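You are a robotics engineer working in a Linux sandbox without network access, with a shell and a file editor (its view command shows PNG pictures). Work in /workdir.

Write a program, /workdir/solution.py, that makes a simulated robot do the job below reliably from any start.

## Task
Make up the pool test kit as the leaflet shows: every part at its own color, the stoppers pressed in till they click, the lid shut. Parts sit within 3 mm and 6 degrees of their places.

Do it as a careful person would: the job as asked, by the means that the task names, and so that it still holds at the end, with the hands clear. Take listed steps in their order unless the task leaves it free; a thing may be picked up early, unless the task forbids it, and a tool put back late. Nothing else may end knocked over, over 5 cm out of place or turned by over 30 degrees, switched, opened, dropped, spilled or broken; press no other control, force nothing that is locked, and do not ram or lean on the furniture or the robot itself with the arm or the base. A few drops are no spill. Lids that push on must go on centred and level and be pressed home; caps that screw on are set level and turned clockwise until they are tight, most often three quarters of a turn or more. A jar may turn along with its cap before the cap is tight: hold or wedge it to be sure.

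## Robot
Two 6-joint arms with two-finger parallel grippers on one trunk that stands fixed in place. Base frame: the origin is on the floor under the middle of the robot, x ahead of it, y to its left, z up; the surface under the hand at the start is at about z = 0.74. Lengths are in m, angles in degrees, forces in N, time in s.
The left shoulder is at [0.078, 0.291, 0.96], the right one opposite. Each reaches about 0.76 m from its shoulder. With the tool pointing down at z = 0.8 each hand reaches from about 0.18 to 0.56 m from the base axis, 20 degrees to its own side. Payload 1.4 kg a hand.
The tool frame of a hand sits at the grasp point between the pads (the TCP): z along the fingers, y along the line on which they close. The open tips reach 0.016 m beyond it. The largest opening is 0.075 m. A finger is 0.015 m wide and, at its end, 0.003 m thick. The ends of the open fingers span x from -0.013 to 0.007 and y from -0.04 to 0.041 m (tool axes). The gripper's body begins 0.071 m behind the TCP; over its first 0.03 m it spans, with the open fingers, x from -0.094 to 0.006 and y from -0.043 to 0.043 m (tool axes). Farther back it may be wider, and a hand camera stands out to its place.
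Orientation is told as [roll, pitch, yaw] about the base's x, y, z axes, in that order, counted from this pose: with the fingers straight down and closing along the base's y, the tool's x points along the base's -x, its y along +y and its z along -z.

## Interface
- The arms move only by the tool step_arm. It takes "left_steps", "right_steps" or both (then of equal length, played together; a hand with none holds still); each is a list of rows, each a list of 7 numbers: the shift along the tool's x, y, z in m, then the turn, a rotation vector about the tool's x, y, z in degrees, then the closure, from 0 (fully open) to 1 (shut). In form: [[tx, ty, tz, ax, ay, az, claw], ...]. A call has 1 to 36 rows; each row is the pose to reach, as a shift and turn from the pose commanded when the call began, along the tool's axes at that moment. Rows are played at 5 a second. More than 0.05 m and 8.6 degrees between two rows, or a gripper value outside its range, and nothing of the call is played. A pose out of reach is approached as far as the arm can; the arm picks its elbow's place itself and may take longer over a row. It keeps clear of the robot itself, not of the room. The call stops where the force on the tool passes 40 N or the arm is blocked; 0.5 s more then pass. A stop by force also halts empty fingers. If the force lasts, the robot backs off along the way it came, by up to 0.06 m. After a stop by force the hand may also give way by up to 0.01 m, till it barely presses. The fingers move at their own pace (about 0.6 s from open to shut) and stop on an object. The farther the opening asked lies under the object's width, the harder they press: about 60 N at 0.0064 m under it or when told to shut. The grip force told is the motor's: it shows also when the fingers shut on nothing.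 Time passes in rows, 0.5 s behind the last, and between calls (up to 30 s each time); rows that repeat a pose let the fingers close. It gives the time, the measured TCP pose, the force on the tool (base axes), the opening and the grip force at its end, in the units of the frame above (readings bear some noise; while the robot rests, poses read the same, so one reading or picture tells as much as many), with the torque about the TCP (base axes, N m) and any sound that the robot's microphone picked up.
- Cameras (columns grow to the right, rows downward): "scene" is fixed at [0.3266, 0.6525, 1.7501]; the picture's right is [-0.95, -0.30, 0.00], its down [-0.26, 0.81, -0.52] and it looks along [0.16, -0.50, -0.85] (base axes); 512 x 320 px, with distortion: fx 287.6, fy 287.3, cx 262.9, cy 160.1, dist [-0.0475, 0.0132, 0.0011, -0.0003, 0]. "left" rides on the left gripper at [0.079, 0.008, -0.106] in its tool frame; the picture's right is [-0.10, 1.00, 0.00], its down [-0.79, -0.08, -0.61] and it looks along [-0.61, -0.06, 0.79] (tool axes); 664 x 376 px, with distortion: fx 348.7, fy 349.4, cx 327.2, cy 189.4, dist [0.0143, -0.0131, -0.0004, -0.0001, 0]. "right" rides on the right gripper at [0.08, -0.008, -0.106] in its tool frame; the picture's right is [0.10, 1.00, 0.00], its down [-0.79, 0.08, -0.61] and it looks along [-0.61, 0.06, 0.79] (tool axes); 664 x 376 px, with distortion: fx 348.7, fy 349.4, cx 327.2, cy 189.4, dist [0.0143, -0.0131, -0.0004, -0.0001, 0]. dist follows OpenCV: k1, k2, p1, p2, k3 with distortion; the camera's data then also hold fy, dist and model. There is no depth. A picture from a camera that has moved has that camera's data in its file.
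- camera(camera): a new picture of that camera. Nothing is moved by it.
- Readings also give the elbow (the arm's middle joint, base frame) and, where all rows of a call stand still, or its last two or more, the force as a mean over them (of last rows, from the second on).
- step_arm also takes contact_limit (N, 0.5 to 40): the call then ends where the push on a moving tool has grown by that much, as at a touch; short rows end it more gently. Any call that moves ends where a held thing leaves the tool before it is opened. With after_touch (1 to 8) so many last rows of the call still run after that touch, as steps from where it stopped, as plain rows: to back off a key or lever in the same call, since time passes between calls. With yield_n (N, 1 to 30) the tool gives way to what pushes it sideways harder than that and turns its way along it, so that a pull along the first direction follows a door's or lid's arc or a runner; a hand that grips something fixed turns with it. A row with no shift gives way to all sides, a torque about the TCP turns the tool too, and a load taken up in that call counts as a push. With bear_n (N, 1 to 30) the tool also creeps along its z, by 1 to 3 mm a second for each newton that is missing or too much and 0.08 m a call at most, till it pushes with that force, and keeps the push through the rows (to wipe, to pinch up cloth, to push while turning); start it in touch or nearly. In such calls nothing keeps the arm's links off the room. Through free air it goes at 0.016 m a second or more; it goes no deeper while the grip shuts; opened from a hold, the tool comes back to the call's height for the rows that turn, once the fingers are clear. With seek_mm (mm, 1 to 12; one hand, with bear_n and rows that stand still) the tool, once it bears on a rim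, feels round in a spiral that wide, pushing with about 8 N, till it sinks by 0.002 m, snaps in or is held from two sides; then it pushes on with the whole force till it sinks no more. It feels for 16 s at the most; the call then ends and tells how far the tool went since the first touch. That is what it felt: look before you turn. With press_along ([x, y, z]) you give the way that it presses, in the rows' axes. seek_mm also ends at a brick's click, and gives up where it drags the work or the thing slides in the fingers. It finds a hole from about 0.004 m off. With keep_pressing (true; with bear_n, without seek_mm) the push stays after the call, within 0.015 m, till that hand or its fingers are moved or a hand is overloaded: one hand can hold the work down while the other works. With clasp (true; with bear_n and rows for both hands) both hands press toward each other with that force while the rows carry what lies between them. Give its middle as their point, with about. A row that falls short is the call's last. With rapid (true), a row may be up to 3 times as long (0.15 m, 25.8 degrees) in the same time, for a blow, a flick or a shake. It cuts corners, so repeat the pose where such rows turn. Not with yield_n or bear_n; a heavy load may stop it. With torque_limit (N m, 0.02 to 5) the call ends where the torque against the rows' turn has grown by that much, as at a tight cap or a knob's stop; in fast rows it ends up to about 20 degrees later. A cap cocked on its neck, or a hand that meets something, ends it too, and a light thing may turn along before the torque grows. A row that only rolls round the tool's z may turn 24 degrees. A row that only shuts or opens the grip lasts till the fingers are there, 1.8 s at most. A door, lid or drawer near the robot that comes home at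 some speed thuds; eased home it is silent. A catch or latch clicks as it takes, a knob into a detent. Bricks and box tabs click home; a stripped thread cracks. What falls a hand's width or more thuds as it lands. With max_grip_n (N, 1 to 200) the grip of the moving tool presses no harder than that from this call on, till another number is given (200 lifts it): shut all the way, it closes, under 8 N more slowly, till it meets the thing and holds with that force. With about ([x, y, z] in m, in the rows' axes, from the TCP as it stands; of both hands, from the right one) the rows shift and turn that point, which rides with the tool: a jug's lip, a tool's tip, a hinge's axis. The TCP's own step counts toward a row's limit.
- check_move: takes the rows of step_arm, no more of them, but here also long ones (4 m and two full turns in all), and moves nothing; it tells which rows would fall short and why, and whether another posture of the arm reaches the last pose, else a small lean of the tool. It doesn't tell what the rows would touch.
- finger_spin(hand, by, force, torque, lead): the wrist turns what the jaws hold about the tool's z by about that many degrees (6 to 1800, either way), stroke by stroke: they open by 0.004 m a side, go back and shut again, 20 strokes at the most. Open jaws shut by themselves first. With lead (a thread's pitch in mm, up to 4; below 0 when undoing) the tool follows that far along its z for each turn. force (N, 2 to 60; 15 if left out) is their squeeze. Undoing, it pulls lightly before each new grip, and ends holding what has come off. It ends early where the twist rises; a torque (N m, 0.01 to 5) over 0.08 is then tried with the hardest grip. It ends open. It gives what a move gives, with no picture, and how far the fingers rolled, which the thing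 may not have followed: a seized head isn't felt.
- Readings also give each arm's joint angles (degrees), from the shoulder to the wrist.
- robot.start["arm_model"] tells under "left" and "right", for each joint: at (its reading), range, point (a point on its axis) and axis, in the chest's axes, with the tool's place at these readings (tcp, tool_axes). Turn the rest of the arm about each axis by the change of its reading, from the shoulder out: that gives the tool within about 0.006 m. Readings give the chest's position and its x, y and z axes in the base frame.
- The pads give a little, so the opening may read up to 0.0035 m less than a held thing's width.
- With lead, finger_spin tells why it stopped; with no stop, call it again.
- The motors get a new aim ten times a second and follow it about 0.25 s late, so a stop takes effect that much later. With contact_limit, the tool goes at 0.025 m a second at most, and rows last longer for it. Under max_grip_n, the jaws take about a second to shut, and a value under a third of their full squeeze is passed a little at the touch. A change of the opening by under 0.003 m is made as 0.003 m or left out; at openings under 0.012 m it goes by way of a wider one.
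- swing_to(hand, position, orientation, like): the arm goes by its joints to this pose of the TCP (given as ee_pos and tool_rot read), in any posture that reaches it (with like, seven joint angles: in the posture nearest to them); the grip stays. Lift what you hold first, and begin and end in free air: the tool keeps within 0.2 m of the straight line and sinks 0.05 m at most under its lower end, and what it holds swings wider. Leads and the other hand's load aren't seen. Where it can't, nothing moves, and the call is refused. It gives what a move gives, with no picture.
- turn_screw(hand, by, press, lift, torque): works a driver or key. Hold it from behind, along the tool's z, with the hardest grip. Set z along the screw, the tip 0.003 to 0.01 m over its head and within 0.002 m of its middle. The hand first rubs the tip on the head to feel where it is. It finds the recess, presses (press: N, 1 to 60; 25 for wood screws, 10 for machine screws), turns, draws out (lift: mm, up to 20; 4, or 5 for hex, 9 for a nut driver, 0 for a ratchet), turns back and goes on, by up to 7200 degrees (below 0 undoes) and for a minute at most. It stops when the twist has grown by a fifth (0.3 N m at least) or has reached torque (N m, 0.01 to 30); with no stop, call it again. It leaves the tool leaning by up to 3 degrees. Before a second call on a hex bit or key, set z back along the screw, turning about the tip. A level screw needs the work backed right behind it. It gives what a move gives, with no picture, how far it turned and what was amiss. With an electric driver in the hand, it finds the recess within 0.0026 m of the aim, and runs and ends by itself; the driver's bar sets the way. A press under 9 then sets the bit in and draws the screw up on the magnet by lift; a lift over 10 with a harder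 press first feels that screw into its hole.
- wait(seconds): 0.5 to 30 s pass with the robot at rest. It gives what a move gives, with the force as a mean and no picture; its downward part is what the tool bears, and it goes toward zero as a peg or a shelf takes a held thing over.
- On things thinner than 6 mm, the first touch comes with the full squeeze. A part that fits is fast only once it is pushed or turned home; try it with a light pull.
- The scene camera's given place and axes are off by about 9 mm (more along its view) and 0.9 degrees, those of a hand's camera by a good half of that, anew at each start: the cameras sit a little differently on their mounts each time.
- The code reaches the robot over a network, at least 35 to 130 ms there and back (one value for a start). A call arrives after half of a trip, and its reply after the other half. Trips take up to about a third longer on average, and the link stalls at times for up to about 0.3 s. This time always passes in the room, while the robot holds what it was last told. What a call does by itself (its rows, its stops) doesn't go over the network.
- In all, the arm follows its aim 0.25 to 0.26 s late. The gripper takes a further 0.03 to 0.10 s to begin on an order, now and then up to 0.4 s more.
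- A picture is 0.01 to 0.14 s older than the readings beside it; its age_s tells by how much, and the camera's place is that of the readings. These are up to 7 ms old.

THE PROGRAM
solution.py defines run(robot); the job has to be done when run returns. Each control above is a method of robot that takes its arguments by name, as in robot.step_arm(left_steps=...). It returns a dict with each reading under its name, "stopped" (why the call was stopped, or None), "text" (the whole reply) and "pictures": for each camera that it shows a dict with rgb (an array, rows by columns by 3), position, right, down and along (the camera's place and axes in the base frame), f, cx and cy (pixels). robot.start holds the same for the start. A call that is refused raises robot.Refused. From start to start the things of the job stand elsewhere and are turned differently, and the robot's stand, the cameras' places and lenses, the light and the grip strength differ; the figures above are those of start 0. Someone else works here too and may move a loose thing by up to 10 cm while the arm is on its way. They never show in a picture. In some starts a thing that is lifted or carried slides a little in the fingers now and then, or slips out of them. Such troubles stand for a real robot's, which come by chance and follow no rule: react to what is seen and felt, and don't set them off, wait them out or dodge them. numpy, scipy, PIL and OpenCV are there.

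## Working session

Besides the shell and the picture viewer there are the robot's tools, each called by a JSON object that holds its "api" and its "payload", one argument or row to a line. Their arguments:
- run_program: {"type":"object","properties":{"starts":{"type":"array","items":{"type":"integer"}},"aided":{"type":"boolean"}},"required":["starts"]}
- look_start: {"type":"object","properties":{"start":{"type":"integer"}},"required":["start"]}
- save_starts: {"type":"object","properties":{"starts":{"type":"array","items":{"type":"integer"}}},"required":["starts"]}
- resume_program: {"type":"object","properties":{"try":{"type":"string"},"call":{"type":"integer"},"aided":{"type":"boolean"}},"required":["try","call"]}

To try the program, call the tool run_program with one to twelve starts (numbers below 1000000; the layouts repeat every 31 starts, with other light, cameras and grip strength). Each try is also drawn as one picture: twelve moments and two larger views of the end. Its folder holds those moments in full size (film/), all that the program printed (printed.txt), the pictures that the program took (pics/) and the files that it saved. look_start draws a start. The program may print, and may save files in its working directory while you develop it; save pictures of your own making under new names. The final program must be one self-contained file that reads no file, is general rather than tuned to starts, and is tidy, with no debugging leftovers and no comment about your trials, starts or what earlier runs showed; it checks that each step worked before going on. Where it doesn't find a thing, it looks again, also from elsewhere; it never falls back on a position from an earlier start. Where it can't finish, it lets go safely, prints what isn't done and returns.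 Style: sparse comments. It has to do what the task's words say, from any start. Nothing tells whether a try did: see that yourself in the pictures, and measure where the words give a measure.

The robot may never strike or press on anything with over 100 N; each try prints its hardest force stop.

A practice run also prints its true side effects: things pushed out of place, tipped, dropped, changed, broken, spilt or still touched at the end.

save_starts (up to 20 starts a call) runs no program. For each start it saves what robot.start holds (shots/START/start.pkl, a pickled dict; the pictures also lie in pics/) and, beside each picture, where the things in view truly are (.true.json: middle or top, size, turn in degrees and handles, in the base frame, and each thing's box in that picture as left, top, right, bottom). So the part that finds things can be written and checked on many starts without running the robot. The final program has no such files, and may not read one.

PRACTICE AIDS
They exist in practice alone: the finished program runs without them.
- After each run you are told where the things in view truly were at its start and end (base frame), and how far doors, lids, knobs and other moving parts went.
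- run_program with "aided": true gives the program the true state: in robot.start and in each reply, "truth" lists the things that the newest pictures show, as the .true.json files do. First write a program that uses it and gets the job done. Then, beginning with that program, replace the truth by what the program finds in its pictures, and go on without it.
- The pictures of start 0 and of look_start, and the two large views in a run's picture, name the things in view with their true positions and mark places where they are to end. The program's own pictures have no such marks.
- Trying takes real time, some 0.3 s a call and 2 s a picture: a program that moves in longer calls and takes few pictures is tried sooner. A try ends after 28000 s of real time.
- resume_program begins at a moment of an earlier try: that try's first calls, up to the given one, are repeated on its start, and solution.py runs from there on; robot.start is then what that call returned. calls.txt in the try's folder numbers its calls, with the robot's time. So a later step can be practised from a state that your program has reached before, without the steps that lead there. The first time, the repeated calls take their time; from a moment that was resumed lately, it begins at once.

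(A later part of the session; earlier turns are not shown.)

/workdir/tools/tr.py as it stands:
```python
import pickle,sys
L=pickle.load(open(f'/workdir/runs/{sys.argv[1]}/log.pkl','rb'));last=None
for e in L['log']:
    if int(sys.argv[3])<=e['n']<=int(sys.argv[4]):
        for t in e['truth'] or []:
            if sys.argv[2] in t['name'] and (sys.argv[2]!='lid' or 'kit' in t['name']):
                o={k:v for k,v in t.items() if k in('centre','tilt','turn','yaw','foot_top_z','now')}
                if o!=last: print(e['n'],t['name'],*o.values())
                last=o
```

{"api": "run_program", "payload": {
  "starts": [32,34,37,44,45,40],
  "aided": true
}}

```text
start 32: the program ran to its end; ended at 1024 s after 613 calls; force stops 0; side effects: none; picture: runs/054_start32/film.png
truly, at the start (base frame, m): green reagent bottle middle [0.351, 0.207, 0.782], turned 4.0 degrees; red reagent bottle middle [0.316, 0.131, 0.782], turned -160.0 degrees; purple reagent bottle middle [0.304, -0.241, 0.782], turned 86.0 degrees; yellow reagent bottle middle [0.27, 0.199, 0.782], turned -19.0 degrees; black reagent bottle middle [0.575, 0.287, 0.782], turned -152.0 degrees; blue reagent bottle middle [0.312, 0.323, 0.782], turned 87.0 degrees; pink reagent bottle middle [0.548, 0.16, 0.782], turned 88.0 degrees; orange reagent bottle middle [0.398, 0.153, 0.782], turned -54.0 degrees; large brown reagent bottle middle [0.27, -0.377, 0.788], turned 132.0 degrees; large white reagent bottle middle [0.364, -0.257, 0.788], turned 100.0 degrees; twin comparator block middle [0.633, -0.363, 0.78], turned -76.0 degrees; red color slide middle [0.553, -0.4, 0.79], turned -99.0 degrees; yellow color slide middle [0.561, -0.351, 0.79], turned -99.0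 degrees; sample tube middle [0.447, -0.362, 0.778], turned -26.0 degrees; stirrer middle [0.547, -0.45, 0.792], turned -99.0 degrees; red stopper middle [0.354, -0.347, 0.751], turned -166.0 degrees
truly, at the end (base frame, m): green reagent bottle middle [0.443, -0.003, 0.786], turned -16.0 degrees; purple reagent bottle middle [0.443, -0.095, 0.786], turned 96.0 degrees; yellow reagent bottle middle [0.495, -0.094, 0.786], turned -58.0 degrees; black reagent bottle middle [0.495, -0.049, 0.786], turned 177.0 degrees; blue reagent bottle middle [0.443, -0.049, 0.786], turned 7.0 degrees; orange reagent bottle middle [0.494, -0.004, 0.786], turned -64.0 degrees; large brown reagent bottle middle [0.49, -0.141, 0.792], turned -118.0 degrees; large white reagent bottle middle [0.492, -0.191, 0.792], turned -161.0 degrees; twin comparator block middle [0.388, -0.075, 0.784], turned -90.0 degrees; red color slide middle [0.388, -0.06, 0.796], turned -90.0 degrees; yellow color slide middle [0.388, -0.088, 0.796], turned -90.0 degrees; sample tube middle [0.442, -0.14, 0.782], turned 12.0 degrees; stirrer middle [0.441, -0.19, 0.79], turned -62.0 degrees; red stopper middle [0.388, -0.035, 0.827], turned -86.0 degrees; yellow stopper middle [0.388, -0.115, 0.827], turned -57.0 degrees; teal stopper middle [0.442, -0.14, 0.823], turned -81.0 degrees
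The kit is made up and its lid is shut.

start 34: the program ran to its end; ended at 1329 s after 732 calls; force stops 0; side effects: none; picture: runs/054_start34/film.png
truly, at the start (base frame, m): green reagent bottle middle [0.256, 0.367, 0.782], turned -45.0 degrees; red reagent bottle middle [0.453, 0.33, 0.782], turned -100.0 degrees; purple reagent bottle middle [0.187, -0.06, 0.782], turned 56.0 degrees; yellow reagent bottle middle [0.557, 0.08, 0.782], turned -54.0 degrees; black reagent bottle middle [0.381, 0.314, 0.782], turned 24.0 degrees; blue reagent bottle middle [0.213, 0.199, 0.782], turned -82.0 degrees; pink reagent bottle middle [0.411, 0.231, 0.782], turned 59.0 degrees; orange reagent bottle middle [0.206, 0.056, 0.782], turned 1.0 degrees; large brown reagent bottle middle [0.569, -0.369, 0.788], turned -126.0 degrees; large white reagent bottle middle [0.484, -0.182, 0.788], turned -164.0 degrees; red color slide middle [0.346, -0.246, 0.79], turned -75.0 degrees; yellow color slide middle [0.333, -0.197, 0.79], turned -75.0 degrees; sample tube middle [0.552, -0.107, 0.778], turned 101.0 degrees; stirrer middle [0.36, -0.294, 0.792], turned -75.0 degrees; red stopper middle [0.251, -0.206, 0.751], turned -42.0 degrees; yellow stopper middle [0.214, -0.116, 0.751], turned 161.0 degrees
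truly, at the end (base frame, m): green reagent bottle middle [0.343, 0.096, 0.786], turned -163.0 degrees; red reagent bottle middle [0.395, 0.142, 0.786], turned -158.0 degrees; purple reagent bottle middle [0.342, 0.004, 0.786], turned 129.0 degrees; yellow reagent bottle middle [0.395, 0.004, 0.786], turned -41.0 degrees; black reagent bottle middle [0.395, 0.05, 0.786], turned -24.0 degrees; blue reagent bottle middle [0.343, 0.051, 0.786], turned -159.0 degrees; pink reagent bottle middle [0.343, 0.141, 0.786], turned 11.0 degrees; orange reagent bottle middle [0.394, 0.097, 0.786], turned -156.0 degrees; large brown reagent bottle middle [0.392, -0.042, 0.792], turned -63.0 degrees; large white reagent bottle middle [0.393, -0.092, 0.792], turned 148.0 degrees; twin comparator block middle [0.288, 0.025, 0.784], turned -90.0 degrees; red color slide middle [0.288, 0.039, 0.796], turned -90.0 degrees; yellow color slide middle [0.287, 0.01, 0.796], turned -90.0 degrees; sample tube middle [0.341, -0.041, 0.782], turned 125.0 degrees; stirrer middle [0.34, -0.092, 0.79], turned -40.0 degrees; red stopper middle [0.288, 0.065, 0.827], turned -29.0 degrees
purple: it was not where it had been.
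The kit is made up and its lid is shut.

start 37: the program ran to its end; ended at 1120 s after 650 calls; force stops 0; side effects: none; picture: runs/054_start37/film.png
truly, at the start (base frame, m): green reagent bottle middle [0.558, 0.389, 0.782], turned 62.0 degrees; red reagent bottle middle [0.363, -0.004, 0.782], turned 24.0 degrees; purple reagent bottle middle [0.448, 0.401, 0.782], turned 42.0 degrees; yellow reagent bottle middle [0.625, 0.269, 0.782], turned 42.0 degrees; black reagent bottle middle [0.377, 0.439, 0.782], turned -2.0 degrees; blue reagent bottle middle [0.403, 0.256, 0.782], turned -56.0 degrees; pink reagent bottle middle [0.507, 0.281, 0.782], turned 128.0 degrees; orange reagent bottle middle [0.374, 0.167, 0.782], turned 116.0 degrees; large brown reagent bottle middle [0.598, -0.338, 0.788], turned 37.0 degrees; large white reagent bottle middle [0.694, -0.385, 0.788], turned 25.0 degrees; twin comparator block middle [0.653, -0.229, 0.78], turned 82.0 degrees; red color slide middle [0.51, -0.275, 0.79], turned -76.0 degrees; yellow color slide middle [0.498, -0.226, 0.79], turned -76.0 degrees; sample tube middle [0.411, -0.218, 0.778], turned 26.0 degrees; stirrer middle [0.524, -0.323, 0.792], turned -76.0 degrees; red stopper middle [0.342, -0.248, 0.751], turned 8.0 degrees
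truly, at the end (base frame, m): green reagent bottle middle [0.493, 0.098, 0.786], turned 25.0 degrees; red reagent bottle middle [0.545, 0.144, 0.786], turned 26.0 degrees; purple reagent bottle middle [0.493, 0.004, 0.786], turned -15.0 degrees; yellow reagent bottle middle [0.545, 0.005, 0.786], turned 35.0 degrees; black reagent bottle middle [0.545, 0.05, 0.786], turned -59.0 degrees; blue reagent bottle middle [0.493, 0.051, 0.786], turned -74.0 degrees; pink reagent bottle middle [0.493, 0.143, 0.786], turned 70.0 degrees; orange reagent bottle middle [0.545, 0.098, 0.786], turned 108.0 degrees; large brown reagent bottle middle [0.54, -0.041, 0.792], turned 116.0 degrees; large white reagent bottle middle [0.541, -0.091, 0.792], turned 89.0 degrees; twin comparator block middle [0.438, 0.026, 0.784], turned -90.0 degrees; red color slide middle [0.437, 0.041, 0.796], turned -90.0 degrees; yellow color slide middle [0.438, 0.012, 0.796], turned -90.0 degrees; sample tube middle [0.491, -0.04, 0.782], turned 38.0 degrees; stirrer middle [0.491, -0.09, 0.79], turned -50.0 degrees; red stopper middle [0.438, 0.066, 0.827], turned 80.0 degrees
The kit is made up and its lid is shut.

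start 44: the program ran to its end; ended at 1125 s after 644 calls; force stops 0; side effects: none; picture: runs/054_start44/film.png
truly, at the start (base frame, m): green reagent bottle middle [0.403, 0.194, 0.782], turned -156.0 degrees; red reagent bottle middle [0.34, 0.168, 0.782], turned -16.0 degrees; purple reagent bottle middle [0.196, 0.175, 0.782], turned 0.0 degrees; yellow reagent bottle middle [0.445, 0.249, 0.782], turned 0.0 degrees; black reagent bottle middle [0.21, 0.039, 0.782], turned -165.0 degrees; blue reagent bottle middle [0.547, 0.231, 0.782], turned 139.0 degrees; pink reagent bottle middle [0.192, 0.103, 0.782], turned -79.0 degrees; orange reagent bottle middle [0.228, 0.263, 0.782], turned -128.0 degrees; large brown reagent bottle middle [0.575, -0.254, 0.788], turned 6.0 degrees; large white reagent bottle middle [0.609, -0.356, 0.788], turned -47.0 degrees; twin comparator block middle [0.194, -0.114, 0.78], turned -99.0 degrees; red color slide middle [0.398, -0.318, 0.79], turned -92.0 degrees; yellow color slide middle [0.4, -0.268, 0.79], turned -92.0 degrees; sample tube middle [0.423, -0.517, 0.778], turned 158.0 degrees; stirrer middle [0.398, -0.368, 0.792], turned -92.0 degrees; red stopper middle [0.324, -0.425, 0.751], turned -109.0 degrees
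truly, at the end (base frame, m): green reagent bottle middle [0.343, 0.046, 0.786], turned -176.0 degrees; red reagent bottle middle [0.395, 0.092, 0.786], turned -47.0 degrees; purple reagent bottle middle [0.342, -0.045, 0.786], turned -110.0 degrees; yellow reagent bottle middle [0.394, -0.046, 0.786], turned -20.0 degrees; black reagent bottle middle [0.393, 0.002, 0.786], turned 124.0 degrees; blue reagent bottle middle [0.343, 0.0, 0.786], turned 99.0 degrees; pink reagent bottle middle [0.342, 0.094, 0.786], turned -169.0 degrees; orange reagent bottle middle [0.395, 0.047, 0.786], turned -78.0 degrees; large brown reagent bottle middle [0.393, -0.091, 0.792], turned 65.0 degrees; large white reagent bottle middle [0.393, -0.141, 0.792], turned 3.0 degrees; twin comparator block middle [0.288, -0.025, 0.784], turned -90.0 degrees; red color slide middle [0.288, -0.011, 0.796], turned -91.0 degrees; yellow color slide middle [0.288, -0.04, 0.796], turned -91.0 degrees; sample tube middle [0.341, -0.091, 0.782], turned -133.0 degrees; stirrer middle [0.341, -0.142, 0.79], turned -52.0 degrees; red stopper middle [0.288, 0.015, 0.827], turned -9.0 degrees
yellow stopper: it was not where it had been.
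The kit is made up and its lid is shut.

start 45: the program ran to its end; ended at 1133 s after 674 calls; force stops 0; side effects: none; picture: runs/054_start45/film.png
truly, at the start (base frame, m): green reagent bottle middle [0.463, 0.383, 0.782], turned -85.0 degrees; red reagent bottle middle [0.355, 0.019, 0.782], turned -96.0 degrees; purple reagent bottle middle [0.589, 0.239, 0.782], turned 178.0 degrees; yellow reagent bottle middle [0.44, 0.301, 0.782], turned 67.0 degrees; black reagent bottle middle [0.338, 0.079, 0.782], turned 14.0 degrees; blue reagent bottle middle [0.537, 0.232, 0.782], turned 173.0 degrees; pink reagent bottle middle [0.624, 0.4, 0.782], turned -170.0 degrees; orange reagent bottle middle [0.576, 0.344, 0.782], turned -161.0 degrees; large brown reagent bottle middle [0.55, -0.422, 0.788], turned 110.0 degrees; large white reagent bottle middle [0.619, -0.254, 0.788], turned -121.0 degrees; twin comparator block middle [0.781, -0.133, 0.78], turned -28.0 degrees; red color slide middle [0.489, -0.252, 0.79], turned -94.0 degrees; yellow color slide middle [0.493, -0.202, 0.79], turned -94.0 degrees; sample tube middle [0.369, -0.146, 0.778], turned 8.0 degrees; stirrer middle [0.488, -0.302, 0.792], turned -94.0 degrees; red stopper middle [0.351, -0.256, 0.751], turned 61.0 degrees
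truly, at the end (base frame, m): green reagent bottle middle [0.494, 0.098, 0.786], turned -125.0 degrees; red reagent bottle middle [0.546, 0.144, 0.786], turned -96.0 degrees; purple reagent bottle middle [0.494, 0.005, 0.786], turned 139.0 degrees; yellow reagent bottle middle [0.545, 0.004, 0.786], turned 37.0 degrees; black reagent bottle middle [0.546, 0.051, 0.786], turned 15.0 degrees; blue reagent bottle middle [0.493, 0.051, 0.786], turned 143.0 degrees; pink reagent bottle middle [0.494, 0.143, 0.786], turned 111.0 degrees; orange reagent bottle middle [0.546, 0.097, 0.786], turned 169.0 degrees; large brown reagent bottle middle [0.543, -0.041, 0.792], turned -160.0 degrees; large white reagent bottle middle [0.543, -0.09, 0.792], turned -121.0 degrees; twin comparator block middle [0.438, 0.026, 0.784], turned -90.0 degrees; red color slide middle [0.438, 0.04, 0.796], turned -90.0 degrees; yellow color slide middle [0.438, 0.011, 0.796], turned -90.0 degrees; sample tube middle [0.491, -0.04, 0.782], turned 17.0 degrees; stirrer middle [0.491, -0.09, 0.79], turned -71.0 degrees; red stopper middle [0.438, 0.066, 0.827], turned 120.0 degrees
block: out of the right arm's reach.
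The kit is made up and its lid is shut.

start 40: the program ran to its end; ended at 1173 s after 673 calls; force stops 0; side effects: none; picture: runs/054_start40/film.png
truly, at the start (base frame, m): green reagent bottle middle [0.214, 0.326, 0.782], turned -123.0 degrees; red reagent bottle middle [0.275, 0.227, 0.782], turned 0.0 degrees; purple reagent bottle middle [0.337, 0.309, 0.782], turned 72.0 degrees; yellow reagent bottle middle [0.396, 0.244, 0.782], turned 40.0 degrees; black reagent bottle middle [0.403, 0.181, 0.782], turned -5.0 degrees; blue reagent bottle middle [0.393, 0.339, 0.782], turned 117.0 degrees; pink reagent bottle middle [0.531, 0.092, 0.782], turned 79.0 degrees; orange reagent bottle middle [0.449, 0.234, 0.782], turned -72.0 degrees; large brown reagent bottle middle [0.524, -0.236, 0.788], turned -49.0 degrees; large white reagent bottle middle [0.524, -0.314, 0.788], turned -32.0 degrees; twin comparator block middle [0.357, -0.472, 0.78], turned -56.0 degrees; red color slide middle [0.427, -0.322, 0.79], turned -98.0 degrees; yellow color slide middle [0.434, -0.273, 0.79], turned -98.0 degrees; sample tube middle [0.201, -0.141, 0.778], turned -126.0 degrees; stirrer middle [0.422, -0.372, 0.792], turned -98.0 degrees; red stopper middle [0.291, -0.337, 0.751], turned 7.0 degrees
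truly, at the end (base frame, m): green reagent bottle middle [0.341, 0.047, 0.786], turned 176.0 degrees; red reagent bottle middle [0.394, 0.092, 0.786], turned 10.0 degrees; purple reagent bottle middle [0.343, -0.045, 0.786], turned 21.0 degrees; yellow reagent bottle middle [0.395, -0.046, 0.786], turned 10.0 degrees; black reagent bottle middle [0.395, 0.0, 0.786], turned -46.0 degrees; blue reagent bottle middle [0.343, 0.0, 0.786], turned 66.0 degrees; pink reagent bottle middle [0.343, 0.092, 0.786], turned 68.0 degrees; orange reagent bottle middle [0.395, 0.046, 0.786], turned -102.0 degrees; large brown reagent bottle middle [0.393, -0.091, 0.792], turned 10.0 degrees; large white reagent bottle middle [0.391, -0.142, 0.792], turned 17.0 degrees; twin comparator block middle [0.288, -0.025, 0.784], turned -90.0 degrees; red color slide middle [0.288, -0.01, 0.796], turned -90.0 degrees; yellow color slide middle [0.287, -0.04, 0.796], turned -90.0 degrees; sample tube middle [0.341, -0.092, 0.782], turned -175.0 degrees; stirrer middle [0.341, -0.141, 0.79], turned -62.0 degrees; red stopper middle [0.288, 0.015, 0.827], turned 126.0 degrees
truly, parts that move: test kit lid turns from 0 (shut) to 110 (open) degrees: 110 at the start, 110 to 110 on the way, 110 at the end
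tube: it was not where it had been.
teal stopper: it was not where it had been.
The kit is made up and its lid is shut.
```

```bash
cd /workdir; python3 - <<'EOF'
import cv2,numpy as np
ims=[cv2.imread(f'runs/054_start{s}/film.png')[600:,:640] for s in (32,34,37,44,45,40)]
cv2.imwrite('v/m.png',np.vstack([np.hstack(ims[:2]),np.hstack(ims[2:4]),np.hstack(ims[4:])]))
EOF
cd tools; python3 tr.py 054_start40 lid 0 900 | head; for s in 32 34 37 44 45 40; do echo $s $(grep -h "cost" ../runs/054_start$s/debug.txt | cut -d' ' -f4) dabs $(grep -c " dab " ../runs/054_start$s/debug.txt) $(grep -h "released" ../runs/054_start$s/debug.txt | cut -d' ' -f5) $(grep -h " tab 0.0 " ../runs/054_start$s/debug.txt | cut -c12-); done | cut -c1-200
```

```text
133 test kit lid [0.497, -0.025, 0.851] 110.0
32 21.733 dabs 20 tab 0.0 0.917 66 [-0.82 -2.35 -1.81 -4.35 -1.07 -3.94] true [0.441, -0.19, 0.79] tilt 0 z [0.744, 0.836]
34 25.355 dabs 24 tab 0.0 0.903 65 [ 0.5 -2.26 -1.71 3.26 1.68 0.35] true [0.34, -0.092, 0.79] tilt 0 z [0.744, 0.836]
37 24.881 dabs 21 tab 0.0 0.903 65 [-1.14 -2.47 -0.77 3.77 -0.31 -3.29] true [0.491, -0.09, 0.79] tilt 0 z [0.744, 0.836]
44 19.275 dabs 19 tab 0.0 0.917 66 [-0.39 -2.37 -1.14 -1.68 1.09 -0.38] true [0.341, -0.142, 0.79] tilt 0 z [0.744, 0.836]
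45 24.341 dabs 23 tab 0.0 0.931 67 [-0.54 -4.05 -1.74 -3.46 -0.18 -4.77] true [0.491, -0.09, 0.79] tilt 0 z [0.744, 0.836]
40 16.63 dabs 20 tab 0.0 0.972 70 [-0.18 -2.36 -0.39 12.36 0.78 -2.7 ] true [0.341, -0.141, 0.79] tilt 0 z [0.744, 0.836]
```

View /workdir/v/m.png

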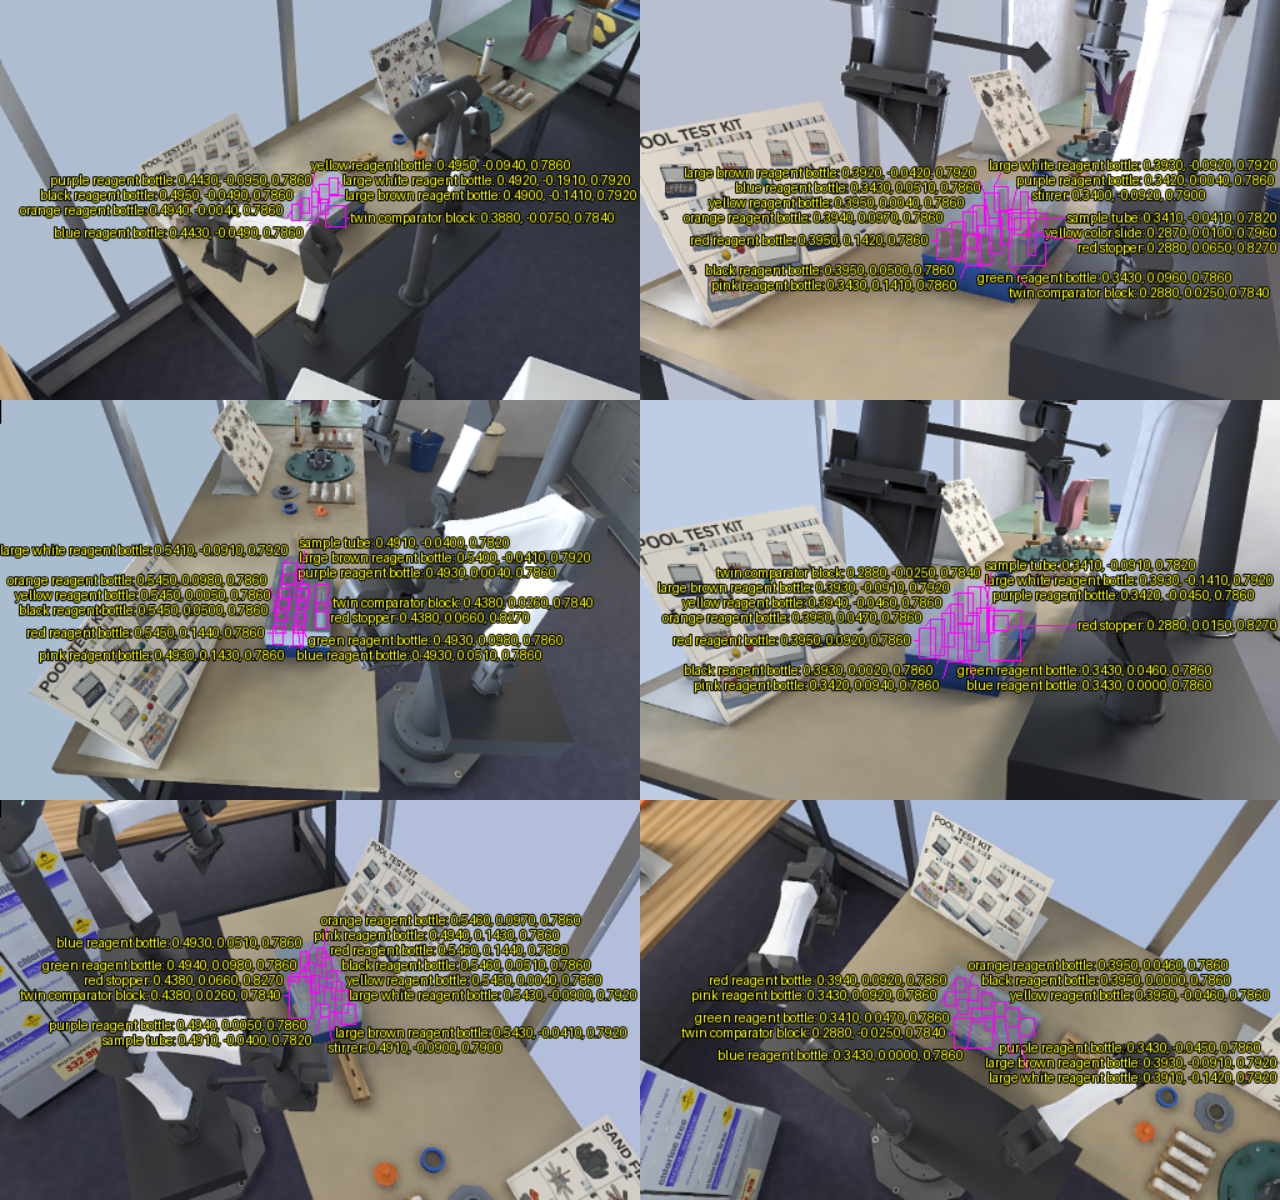

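```bash
cd /workdir && wc -l src/*.py && cat build.sh && cat src/a_base.py src/b_vision.py
```

```text
   261 src/a_base.py
   181 src/b_vision.py
   136 src/c_case.py
   456 src/d_parts.py
   115 src/e_space.py
   215 src/f_arm.py
   162 src/g_survey.py
   162 src/h_plan.py
   235 src/i_job.py
   199 src/j_sight.py
   419 src/k_job.py
    24 src/l_run.py
  2565 total
#!/bin/bash
cd /workdir; cat src/*.py ${1:+dev/util.py} $@ > solution.py; python3 -c "import solution" 
"""Makes up the pool test kit in the leaflet's order and shuts its lid.

Both arms first calibrate themselves on the case's colour rings. Each part is then found
with the hand cameras, measured in the fingers, felt into its place and checked there.
Lengths are in metres unless marked mm; the world frame is level, with the table at TABLE.
"""
import contextlib
import copy
import functools
import itertools

import cv2
import numpy as np
from scipy.optimize import least_squares
from scipy.spatial.transform import Rotation

MM = 0.001
TABLE = 0.74
UP = np.array([0.0, 0.0, 1.0])
rad = np.radians


class Trouble(Exception):
    """A step did not work out and may be tried again."""


class Stuck(Exception):
    """The job cannot go on."""


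# ---------------------------------------------------------------- poses

def pose(rotation=np.eye(3), position=(0, 0, 0)):
    matrix = np.zeros(np.broadcast_shapes(np.shape(rotation)[:-2], np.shape(position)[:-1]) + (4, 4))
    matrix[..., :3, :3], matrix[..., :3, 3], matrix[..., 3, 3] = rotation, position, 1
    return matrix


def turn(vector):
    return cv2.Rodrigues(np.array(vector, float))[0]


def step(six):
    return pose(turn(six[3:]), six[:3])


def six_of(matrix):
    return np.r_[matrix[:3, 3], Rotation.from_matrix(matrix[:3, :3]).as_rotvec()]


def shift(x=0.0, y=0.0, z=0.0):
    return pose(position=(x, y, z))


def standing(x, y, yaw=0.0, z=TABLE):
    return pose(turn([0, 0, yaw]), (x, y, z))


def inv(matrix):
    return np.linalg.inv(matrix)


def apply(matrix, points):
    return points @ np.swapaxes(matrix[..., :3, :3], -1, -2) + (
        matrix[:3, 3] if matrix.ndim == 2 else matrix[..., None, :3, 3])


def unit(vectors):
    return vectors / (np.linalg.norm(vectors, axis=-1, keepdims=True) + 1e-12)


def yaw_of(matrix):
    return np.arctan2(matrix[1, 0], matrix[0, 0])


def lean_of(matrix):
    return np.arccos(np.clip(matrix[2, 2], -1, 1))


def covariance(spread):
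    """A spread is a covariance of shift and turn, or just its six sigmas."""
    return np.diag(np.square(spread)) if np.ndim(spread) == 1 else spread


def spread_at(spread, frame):
    """The covariance, in the axes of `frame`, of a thing that rides with the origin, which has this spread."""
    moves = np.array([six_of(inv(frame) @ step(d) @ frame) for d in np.eye(6) * 1e-5]) * 1e5
    return moves.T @ covariance(spread) @ moves


def sigmas(shifts_mm, turns_deg):
    return np.r_[np.broadcast_to(shifts_mm, 3) * MM, rad(np.broadcast_to(turns_deg, 3))]


def tool_axes(yaw, tilt, roll=0.0):
    """Fingers pointing down, then tilted forward, with the camera behind them."""
    angles = np.stack(np.broadcast_arrays(yaw, np.negative(tilt), roll), -1)
    return Rotation.from_euler('ZYX', angles).as_matrix() * [-1, 1, -1]


# ---------------------------------------------------------------- solids

FAR = 0.03


def solid(frame, low, high, rounded=False):
    """A box between two corners in `frame`, or the upright cylinder within it."""
    low, high = np.array(low, float), np.array(high, float)
    half = (high - low) / 2
    return frame @ shift(*(low + high) / 2), half, min(half[:2]) if rounded else 0.0


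def clearance(points, radii, solids):
    """The least gap (FAR at most) between each set of spheres and the solids."""
    flat = points.reshape(-1, 3).astype(np.float32)
    radii = np.broadcast_to(radii, points.shape[:-1]).ravel()
    gaps = np.full(len(flat), FAR)
    columns, reach = np.ascontiguousarray(flat.T), FAR + radii.max(initial=0)
    for frame, half, rounding in solids:
        extent = abs(frame[:3, :3]) @ half + reach
        near = np.flatnonzero(abs(columns[2] - frame[2, 3]) < extent[2])
        for axis in (1, 0):
            near = near[abs(columns[axis, near] - frame[axis, 3]) < extent[axis]]
        if len(near):
            x, y, z = (abs((flat[near] - frame[:3, 3]) @ frame[:3, :3]) - half + [rounding, rounding, 0]).T
            side = np.hypot(np.maximum(x, 0), np.maximum(y, 0)) + np.minimum(np.maximum(x, y), 0) - rounding
            distance = np.hypot(np.maximum(side, 0), np.maximum(z, 0)) + np.minimum(np.maximum(side, z), 0)
            gaps[near] = np.minimum(gaps[near], distance - radii[near])
    return gaps.reshape(points.shape[:-1]).min(-1)


def unhidden(eyes, points, solids):
    """Which points no solid hides from the eyes."""
    shown = np.ones(np.broadcast_shapes(eyes.shape, points.shape)[:-1], bool)
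    for frame, half, rounding in solids:
        start = (eyes - frame[:3, 3]) @ frame[:3, :3]
        way = (points - eyes) @ frame[:3, :3] + 1e-9
        bound = np.sign(way) * (half - [0.1 * rounding, 0.1 * rounding, 0])
        enter, leave = ((-bound - start) / way).max(-1), ((bound - start) / way).min(-1)
        shown &= (enter > leave) | (leave < 0) | (enter > 0.99)
    return shown


# ---------------------------------------------------------------- arm kinematics

UPPER_ARM, FOREARM, FOREARM_RISE, WRIST, HAND, HAND_OFFSET = 0.264, 0.245, 0.06, 0.074, 0.1663, 0.044
JOINT_LOW = rad([-140, -88, -88, -88, -88, -118])
JOINT_HIGH = rad([140, 118, 85, 88, 88, 118])


def shoulder(side):
    return np.array([0.06, 0.3 * side, 0.96])


def forward(side, joints):
    """Tool poses, and the places of the shoulder, the elbow, the two wrist joints and the wrist's motor."""
    q = np.asarray(joints)[..., None]
    s, c = np.sin(q[..., 0, :]), np.cos(q[..., 0, :])
    out, across = np.concatenate([c, s, 0 * c], -1), np.concatenate([-s, c, 0 * c], -1)
    a2 = q[..., 1, :]
    a3 = a2 + q[..., 2, :]
    a4 = a3 + q[..., 3, :]

    def ahead(angle):
        return np.cos(angle) * out - np.sin(angle) * UP

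    def above(angle):
        return np.sin(angle) * out + np.cos(angle) * UP

    root = shoulder(side) + 0.02 * out
    elbow = root + UPPER_ARM * above(a2)
    bend = elbow + FOREARM * ahead(a3) + FOREARM_RISE * above(a3)
    wrist = bend + WRIST * ahead(a4)
    s5, c5, s6, c6 = np.sin(q[..., 4, :]), np.cos(q[..., 4, :]), np.sin(q[..., 5, :]), np.cos(q[..., 5, :])
    z = c5 * ahead(a4) + s5 * across
    level = c5 * across - s5 * ahead(a4)
    x, y = s6 * level - c6 * above(a4), c6 * level + s6 * above(a4)
    tool = np.zeros(q.shape[:-2] + (4, 4))
    tool[..., :3, :] = np.stack([x, y, z, wrist + HAND * z + HAND_OFFSET * x], -1)
    tool[..., 3, 3] = 1
    return tool, np.stack([root, elbow, bend, wrist, wrist + 0.066 * above(a4)], -2)


def inverse(side, tool):
    """Joint angles for tool poses; NaN where there are none."""
    x, y, z = tool[..., :3, 0], tool[..., :3, 1], tool[..., :3, 2]
    w = tool[..., :3, 3] - HAND * z - HAND_OFFSET * x - shoulder(side)
    q1 = np.arctan2(w[..., 1], w[..., 0])
    s, c = np.sin(q1), np.cos(q1)
    pitch = np.arctan2(-z[..., 2], z[..., 0] * c + z[..., 1] * s)
    q5 = np.arcsin(np.clip(z[..., 1] * c - z[..., 0] * s, -1, 1))
    r = np.hypot(w[..., 0], w[..., 1]) - 0.02 - WRIST * np.cos(pitch)
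    v = w[..., 2] + WRIST * np.sin(pitch)
    span = np.hypot(r, v)
    cosine = (UPPER_ARM ** 2 + span ** 2 - FOREARM ** 2 - FOREARM_RISE ** 2) / (2 * UPPER_ARM * span)
    q2 = np.arctan2(r, v) - np.arccos(np.where(abs(cosine) < 0.995, cosine, np.nan))
    a3 = np.arctan2(UPPER_ARM * np.cos(q2) - v, r - UPPER_ARM * np.sin(q2)) + np.arctan2(FOREARM_RISE, FOREARM)
    above = np.stack([np.sin(pitch) * c, np.sin(pitch) * s, np.cos(pitch)], -1)
    q6 = np.arctan2((y * above).sum(-1), -(x * above).sum(-1))
    return np.stack([q1, q2, a3 - q2, pitch - a3, q5, q6], -1)


def joint_margin(joints):
    return np.nan_to_num(np.minimum(joints - JOINT_LOW, JOINT_HIGH - joints), nan=-1.0).min(-1)


def gravity_torques(side, joints):
    tool, places = forward(side, joints)
    root, elbow, bend, wrist, _ = np.moveaxis(places, -2, 0)
    centres = [(1.47, (root + elbow) / 2), (0.98, (elbow + bend) / 2), (0.47, wrist),
               (1.0, wrist + 0.06 * tool[..., :3, 2])]
    across = np.cross(UP, unit(root - shoulder(side)))
    axes = [across, across, across, np.cross(unit(wrist - bend), across)]
    torques = np.zeros(np.shape(joints))
    for k, (axis, place) in enumerate(zip(axes, (root, elbow, bend, wrist))):
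        moment = sum(mass * (centre - place) for mass, centre in centres[k:])
        torques[..., k + 1] = (np.cross(moment, -9.81 * UP) * axis).sum(-1)
    return torques


# ---------------------------------------------------------------- the hand's shape

# Cuts through a finger, in mm: height along the tool's z, far edge in x, thickness.
FINGER = np.array([[16, -6, 2.8], [0, -19, 5.5], [-11.3, -27, 7.5], [-30, -40, 15.2], [-48, -56, 22.7],
                   [-55, -94, 24], [-62, -94, 24]]) * MM
FINGER_FRONT, FINGER_TIP = 0.0056, 0.016
WIDEST = 0.075


def finger_cut(z):
    return np.interp(-z, -FINGER[:, 0], FINGER[:, 1]), np.interp(-z, -FINGER[:, 0], FINGER[:, 2])


def hand_pieces(gap):
    """The fingers and their rails as convex point sets in the tool frame."""
    pieces = []
    for sign in (1, -1):
        cuts = [[(x, sign * (gap / 2 + y), z) for x in (far, FINGER_FRONT) for y in (0, thick)]
                for z, far, thick in FINGER]
        pieces += [np.array(a + b) for a, b in zip(cuts[:-2], cuts[1:])]
    half = max(0.05, gap / 2 + 0.025)
    return pieces + [np.array(list(itertools.product((-0.094, 0.007), (-half, half), (-0.061, -0.085))))]


@functools.lru_cache(64)
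def hand_spheres(gap):
    """The whole hand as rows of x, y, z and radius in the tool frame."""
    spheres = []
    for z in np.array([15, 9, 2, -6, -14, -23, -33, -44, -55]) * MM:
        far, thick = finger_cut(z)
        radius = thick / 2
        count = int((FINGER_FRONT - far) / max(1.4 * radius, 0.005)) + 1
        for x in np.linspace(far + radius, FINGER_FRONT - radius, count):
            spheres += [(x, sign * (gap / 2 + radius), z, radius) for sign in (1, -1)]
    half = max(0.046, gap / 2 + 0.025) - 0.012
    spheres += [(x, y, -0.073, 0.013) for x in np.linspace(-0.083, -0.005, 5) for y in np.linspace(-half, half, 6)]
    spheres += [(-HAND_OFFSET, 0, z, 0.031) for z in (-0.1, -0.125, -0.15)]
    spheres += [(x, 0, -0.113, 0.007) for x in np.linspace(0, 0.065, 6)]
    return np.array(spheres + [(-0.084, 0, -0.095, 0.018), (0.086, 0, -0.114, 0.02)])


# ---------------------------------------------------------------- pictures

def sample(image, pixels):
    flat = np.clip(np.nan_to_num(pixels.reshape(1, -1, 2)), -9, 9999).astype(np.float32)
    parts = [cv2.remap(image, flat[:, i:i + 30000], None, cv2.INTER_LINEAR, borderMode=cv2.BORDER_REPLICATE)[0]
             for i in range(0, flat.shape[1], 30000)]
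    return np.concatenate(parts or [np.zeros(0, image.dtype)]).reshape(pixels.shape[:-1] + image.shape[2:])


def log_colour(rgb):
    return np.log(np.asarray(rgb, np.float32) + 12)


class Picture:
    """A hand camera's picture; `camera` is its best known pose in the world."""

    def __init__(self, data, arm):
        self.rgb = np.ascontiguousarray(data['rgb'], np.uint8)
        self.focal = np.array([data['f'], data.get('fy', data['f'])])
        self.centre = np.array([data['cx'], data['cy']])
        self.dist = np.array(data.get('dist', np.zeros(5)), float)
        self.size = np.array(self.rgb.shape[1::-1])
        self.arm, self.joints, self.gap = arm, arm.joints, arm.gap
        self.locate()

    def locate(self):
        self.camera = self.arm.tool(self.joints) @ self.arm.lens
        self.hand = np.zeros(self.rgb.shape[:2], np.uint8)
        self.paint(self.hand, hand_pieces(self.gap), self.tool, 4)

    @property
    def tool(self):
        return self.camera @ inv(self.arm.lens)

    @property
    def eye(self):
        return self.camera[:3, 3]

    def project(self, points, camera=None):
        camera = self.camera if camera is None else camera
        local = (points - camera[:3, 3]) @ camera[:3, :3]
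        flat = local[..., :2] / np.maximum(local[..., 2:], 0.005)
        r2 = np.minimum((flat ** 2).sum(-1, keepdims=True), 1.6)
        pixels = flat * (1 + self.dist[0] * r2 + self.dist[1] * r2 ** 2) * self.focal + self.centre
        return np.where(local[..., 2:] > 0, pixels, -999.0)

    def on_plane(self, pixels, height):
        flat = (np.asarray(pixels, float) - self.centre) / self.focal
        r2 = (flat ** 2).sum(-1, keepdims=True)
        flat = flat / (1 + self.dist[0] * r2 + self.dist[1] * r2 ** 2)
        rays = np.concatenate([flat, np.ones_like(r2)], -1) @ self.camera[:3, :3].T
        return self.eye + rays * (height - self.eye[2]) / np.minimum(rays[..., 2:], -1e-3)

    def paint(self, mask, pieces, frame, grow):
        for piece in pieces:
            points = apply(frame, piece)
            points = points[(points - self.eye) @ self.camera[:3, 2] > 0.01]
            if len(points) > 2:
                hull = cv2.convexHull(self.project(points).round().astype(np.int32))
                cv2.fillConvexPoly(mask, hull, 255)
                if grow:
                    cv2.polylines(mask, [hull], True, 255, 2 * grow)

    def colours(self, pixels):
        return sample(self.rgb, pixels) * self.arm.balance

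    def shows(self, pixels, hidden=None):
        inside = ((pixels > 2) & (pixels < self.size - 3)).all(-1)
        return inside & (sample(self.hand if hidden is None else hidden, pixels) < 1)


class Outline:
    """Points on a thing's edges, each with the edge's direction, the way out across it, and its kind."""

    def __init__(self):
        self.rows = []

    def add(self, points, along, outward, kind):
        points = np.atleast_2d(points)
        columns = [np.broadcast_to(np.asarray(c, float), (len(points), 3)) for c in (points, along, outward, kind)]
        self.rows.append(np.stack(columns, 1))

    def line(self, start, end, outward, kind, spacing=0.004):
        start, end = np.array(start, float), np.array(end, float)
        count = max(2, int(np.linalg.norm(end - start) / spacing))
        self.add(start + (np.arange(count)[:, None] + 0.5) / count * (end - start), unit(end - start), outward, kind)

    def circle(self, centre, radius, kind, count=28):
        angles = np.linspace(0, 2 * np.pi, count, endpoint=False)
        out = np.c_[np.cos(angles), np.sin(angles), 0 * angles]
        self.add(np.array(centre) + radius * out, np.cross(UP, out), out, kind)

    def array(self):
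        return np.concatenate(self.rows) if self.rows else np.zeros((0, 4, 3))


def find_edges(picture, frame, outline, reach, hidden, judge):
    """Searches across each edge point; `judge` rates the colour steps met on the way."""
    points = apply(frame, outline[:, 0])
    pixels = picture.project(points)
    along = picture.project(points + 1e-4 * outline[:, 1] @ frame[:3, :3].T) - pixels
    out = picture.project(points + 1e-3 * outline[:, 2] @ frame[:3, :3].T) - pixels
    normals = unit(along[:, ::-1] * [-1, 1])
    breadth = (normals * out).sum(1)
    normals *= np.sign(breadth)[:, None]
    usable = picture.shows(pixels, hidden) & (abs(breadth) > 0.25)
    outline, pixels, normals = outline[usable], pixels[usable], normals[usable]
    if not usable.any():
        return outline, pixels, normals, 0
    offsets = np.arange(-reach - 3, reach + 3.01, 0.25)
    track = pixels[:, None] + normals[:, None] * offsets[:, None]
    colours = picture.colours(track)
    centres = np.arange(12, len(offsets) - 12)
    rating = judge(log_colour(colours), centres, outline[:, 3])
    best = (rating * np.exp(-0.5 * (offsets[centres] / reach) ** 2)).argmax(1)
    rows = np.arange(len(best))[:, None]
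    at = centres[best][:, None]
    window = at + np.arange(-5, 6)
    contrast = unit(colours[rows, at + 4] - colours[rows, at - 4])
    slope = ((colours[rows, window + 2] - colours[rows, window - 2]) * contrast).sum(2)
    slope = np.maximum(slope - 0.5 * slope.max(1, keepdims=True), 0) + 1e-6
    found = (slope * offsets[window]).sum(1) / slope.sum(1)
    good = rating[rows[:, 0], best] > 0.2
    return outline[good], (pixels + normals * found[:, None])[good], normals[good], usable.sum()


def known_step(logs, centres, steps):
    """Rates steps against the change of log colour that each edge should show."""
    axis = steps - 0.6 * steps.mean(1, keepdims=True)
    axis = axis / (axis * steps).sum(1, keepdims=True)
    level = (logs * axis[:, None]).sum(2)
    return np.minimum(level[:, centres + 3] - level[:, centres - 3], 1.5)


class Fit:
    """A thing's pose from its edges, held near a prior pose by `spread`.

    Blur and shading make a thing look fatter or thinner, by about `slack` pixels.
    """

    def __init__(self, picture, prior, spread, outline_at, judge, hidden=None, reaches=(5, 3, 2, 1.5), slack=0.01):
        weight = np.eye(7) / slack ** 2
        weight[:6, :6] = inv(covariance(spread))
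        self.pose, swell = prior, 0.0
        for reach in reaches:
            edges, pixels, normals, self.tried = find_edges(
                picture, self.pose, outline_at(self.pose), reach, hidden, judge)
            scale = max(0.45, reach / 3)

            def misses(frame):
                return ((picture.project(apply(frame, edges[:, 0])) - pixels) * normals).sum(1) + swell

            for _ in range(4):
                miss = misses(self.pose)
                slopes = np.stack([(misses(self.pose @ step(d)) - miss) / 1e-5 for d in np.eye(6) * 1e-5]
                                  + [np.ones(len(miss))], 1)
                trust = 1 / (1 + (miss / scale) ** 2) / (2 * scale) ** 2
                doubt = inv(slopes.T @ (slopes * trust[:, None]) + weight)
                change = doubt @ (slopes.T @ (trust * miss) + weight @ np.r_[six_of(inv(prior) @ self.pose), swell])
                self.pose, swell = self.pose @ step(-change[:6]), swell - change[6]
        self.edges, self.pixels, self.miss, self.swell = edges, pixels, misses(self.pose), swell
        self.hits = int((abs(self.miss) < 0.9).sum())
        self.share = self.hits / max(self.tried, 1)
        self.covariance = doubt[:6, :6]
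        self.information = inv(self.covariance) - weight[:6, :6] + np.eye(6)


def best_fit(fits):
    """The first fit that is plainly right, or else the best."""
    best = None
    for fit in fits:
        if best is None or fit.share > best.share:
            best = fit
        if best.share > 0.85:
            break
    return best


WIDE_AND_NARROW = ((8, 4, 2, 1.5), (16, 8, 4, 2, 1.5), (4, 2, 1.5))
```

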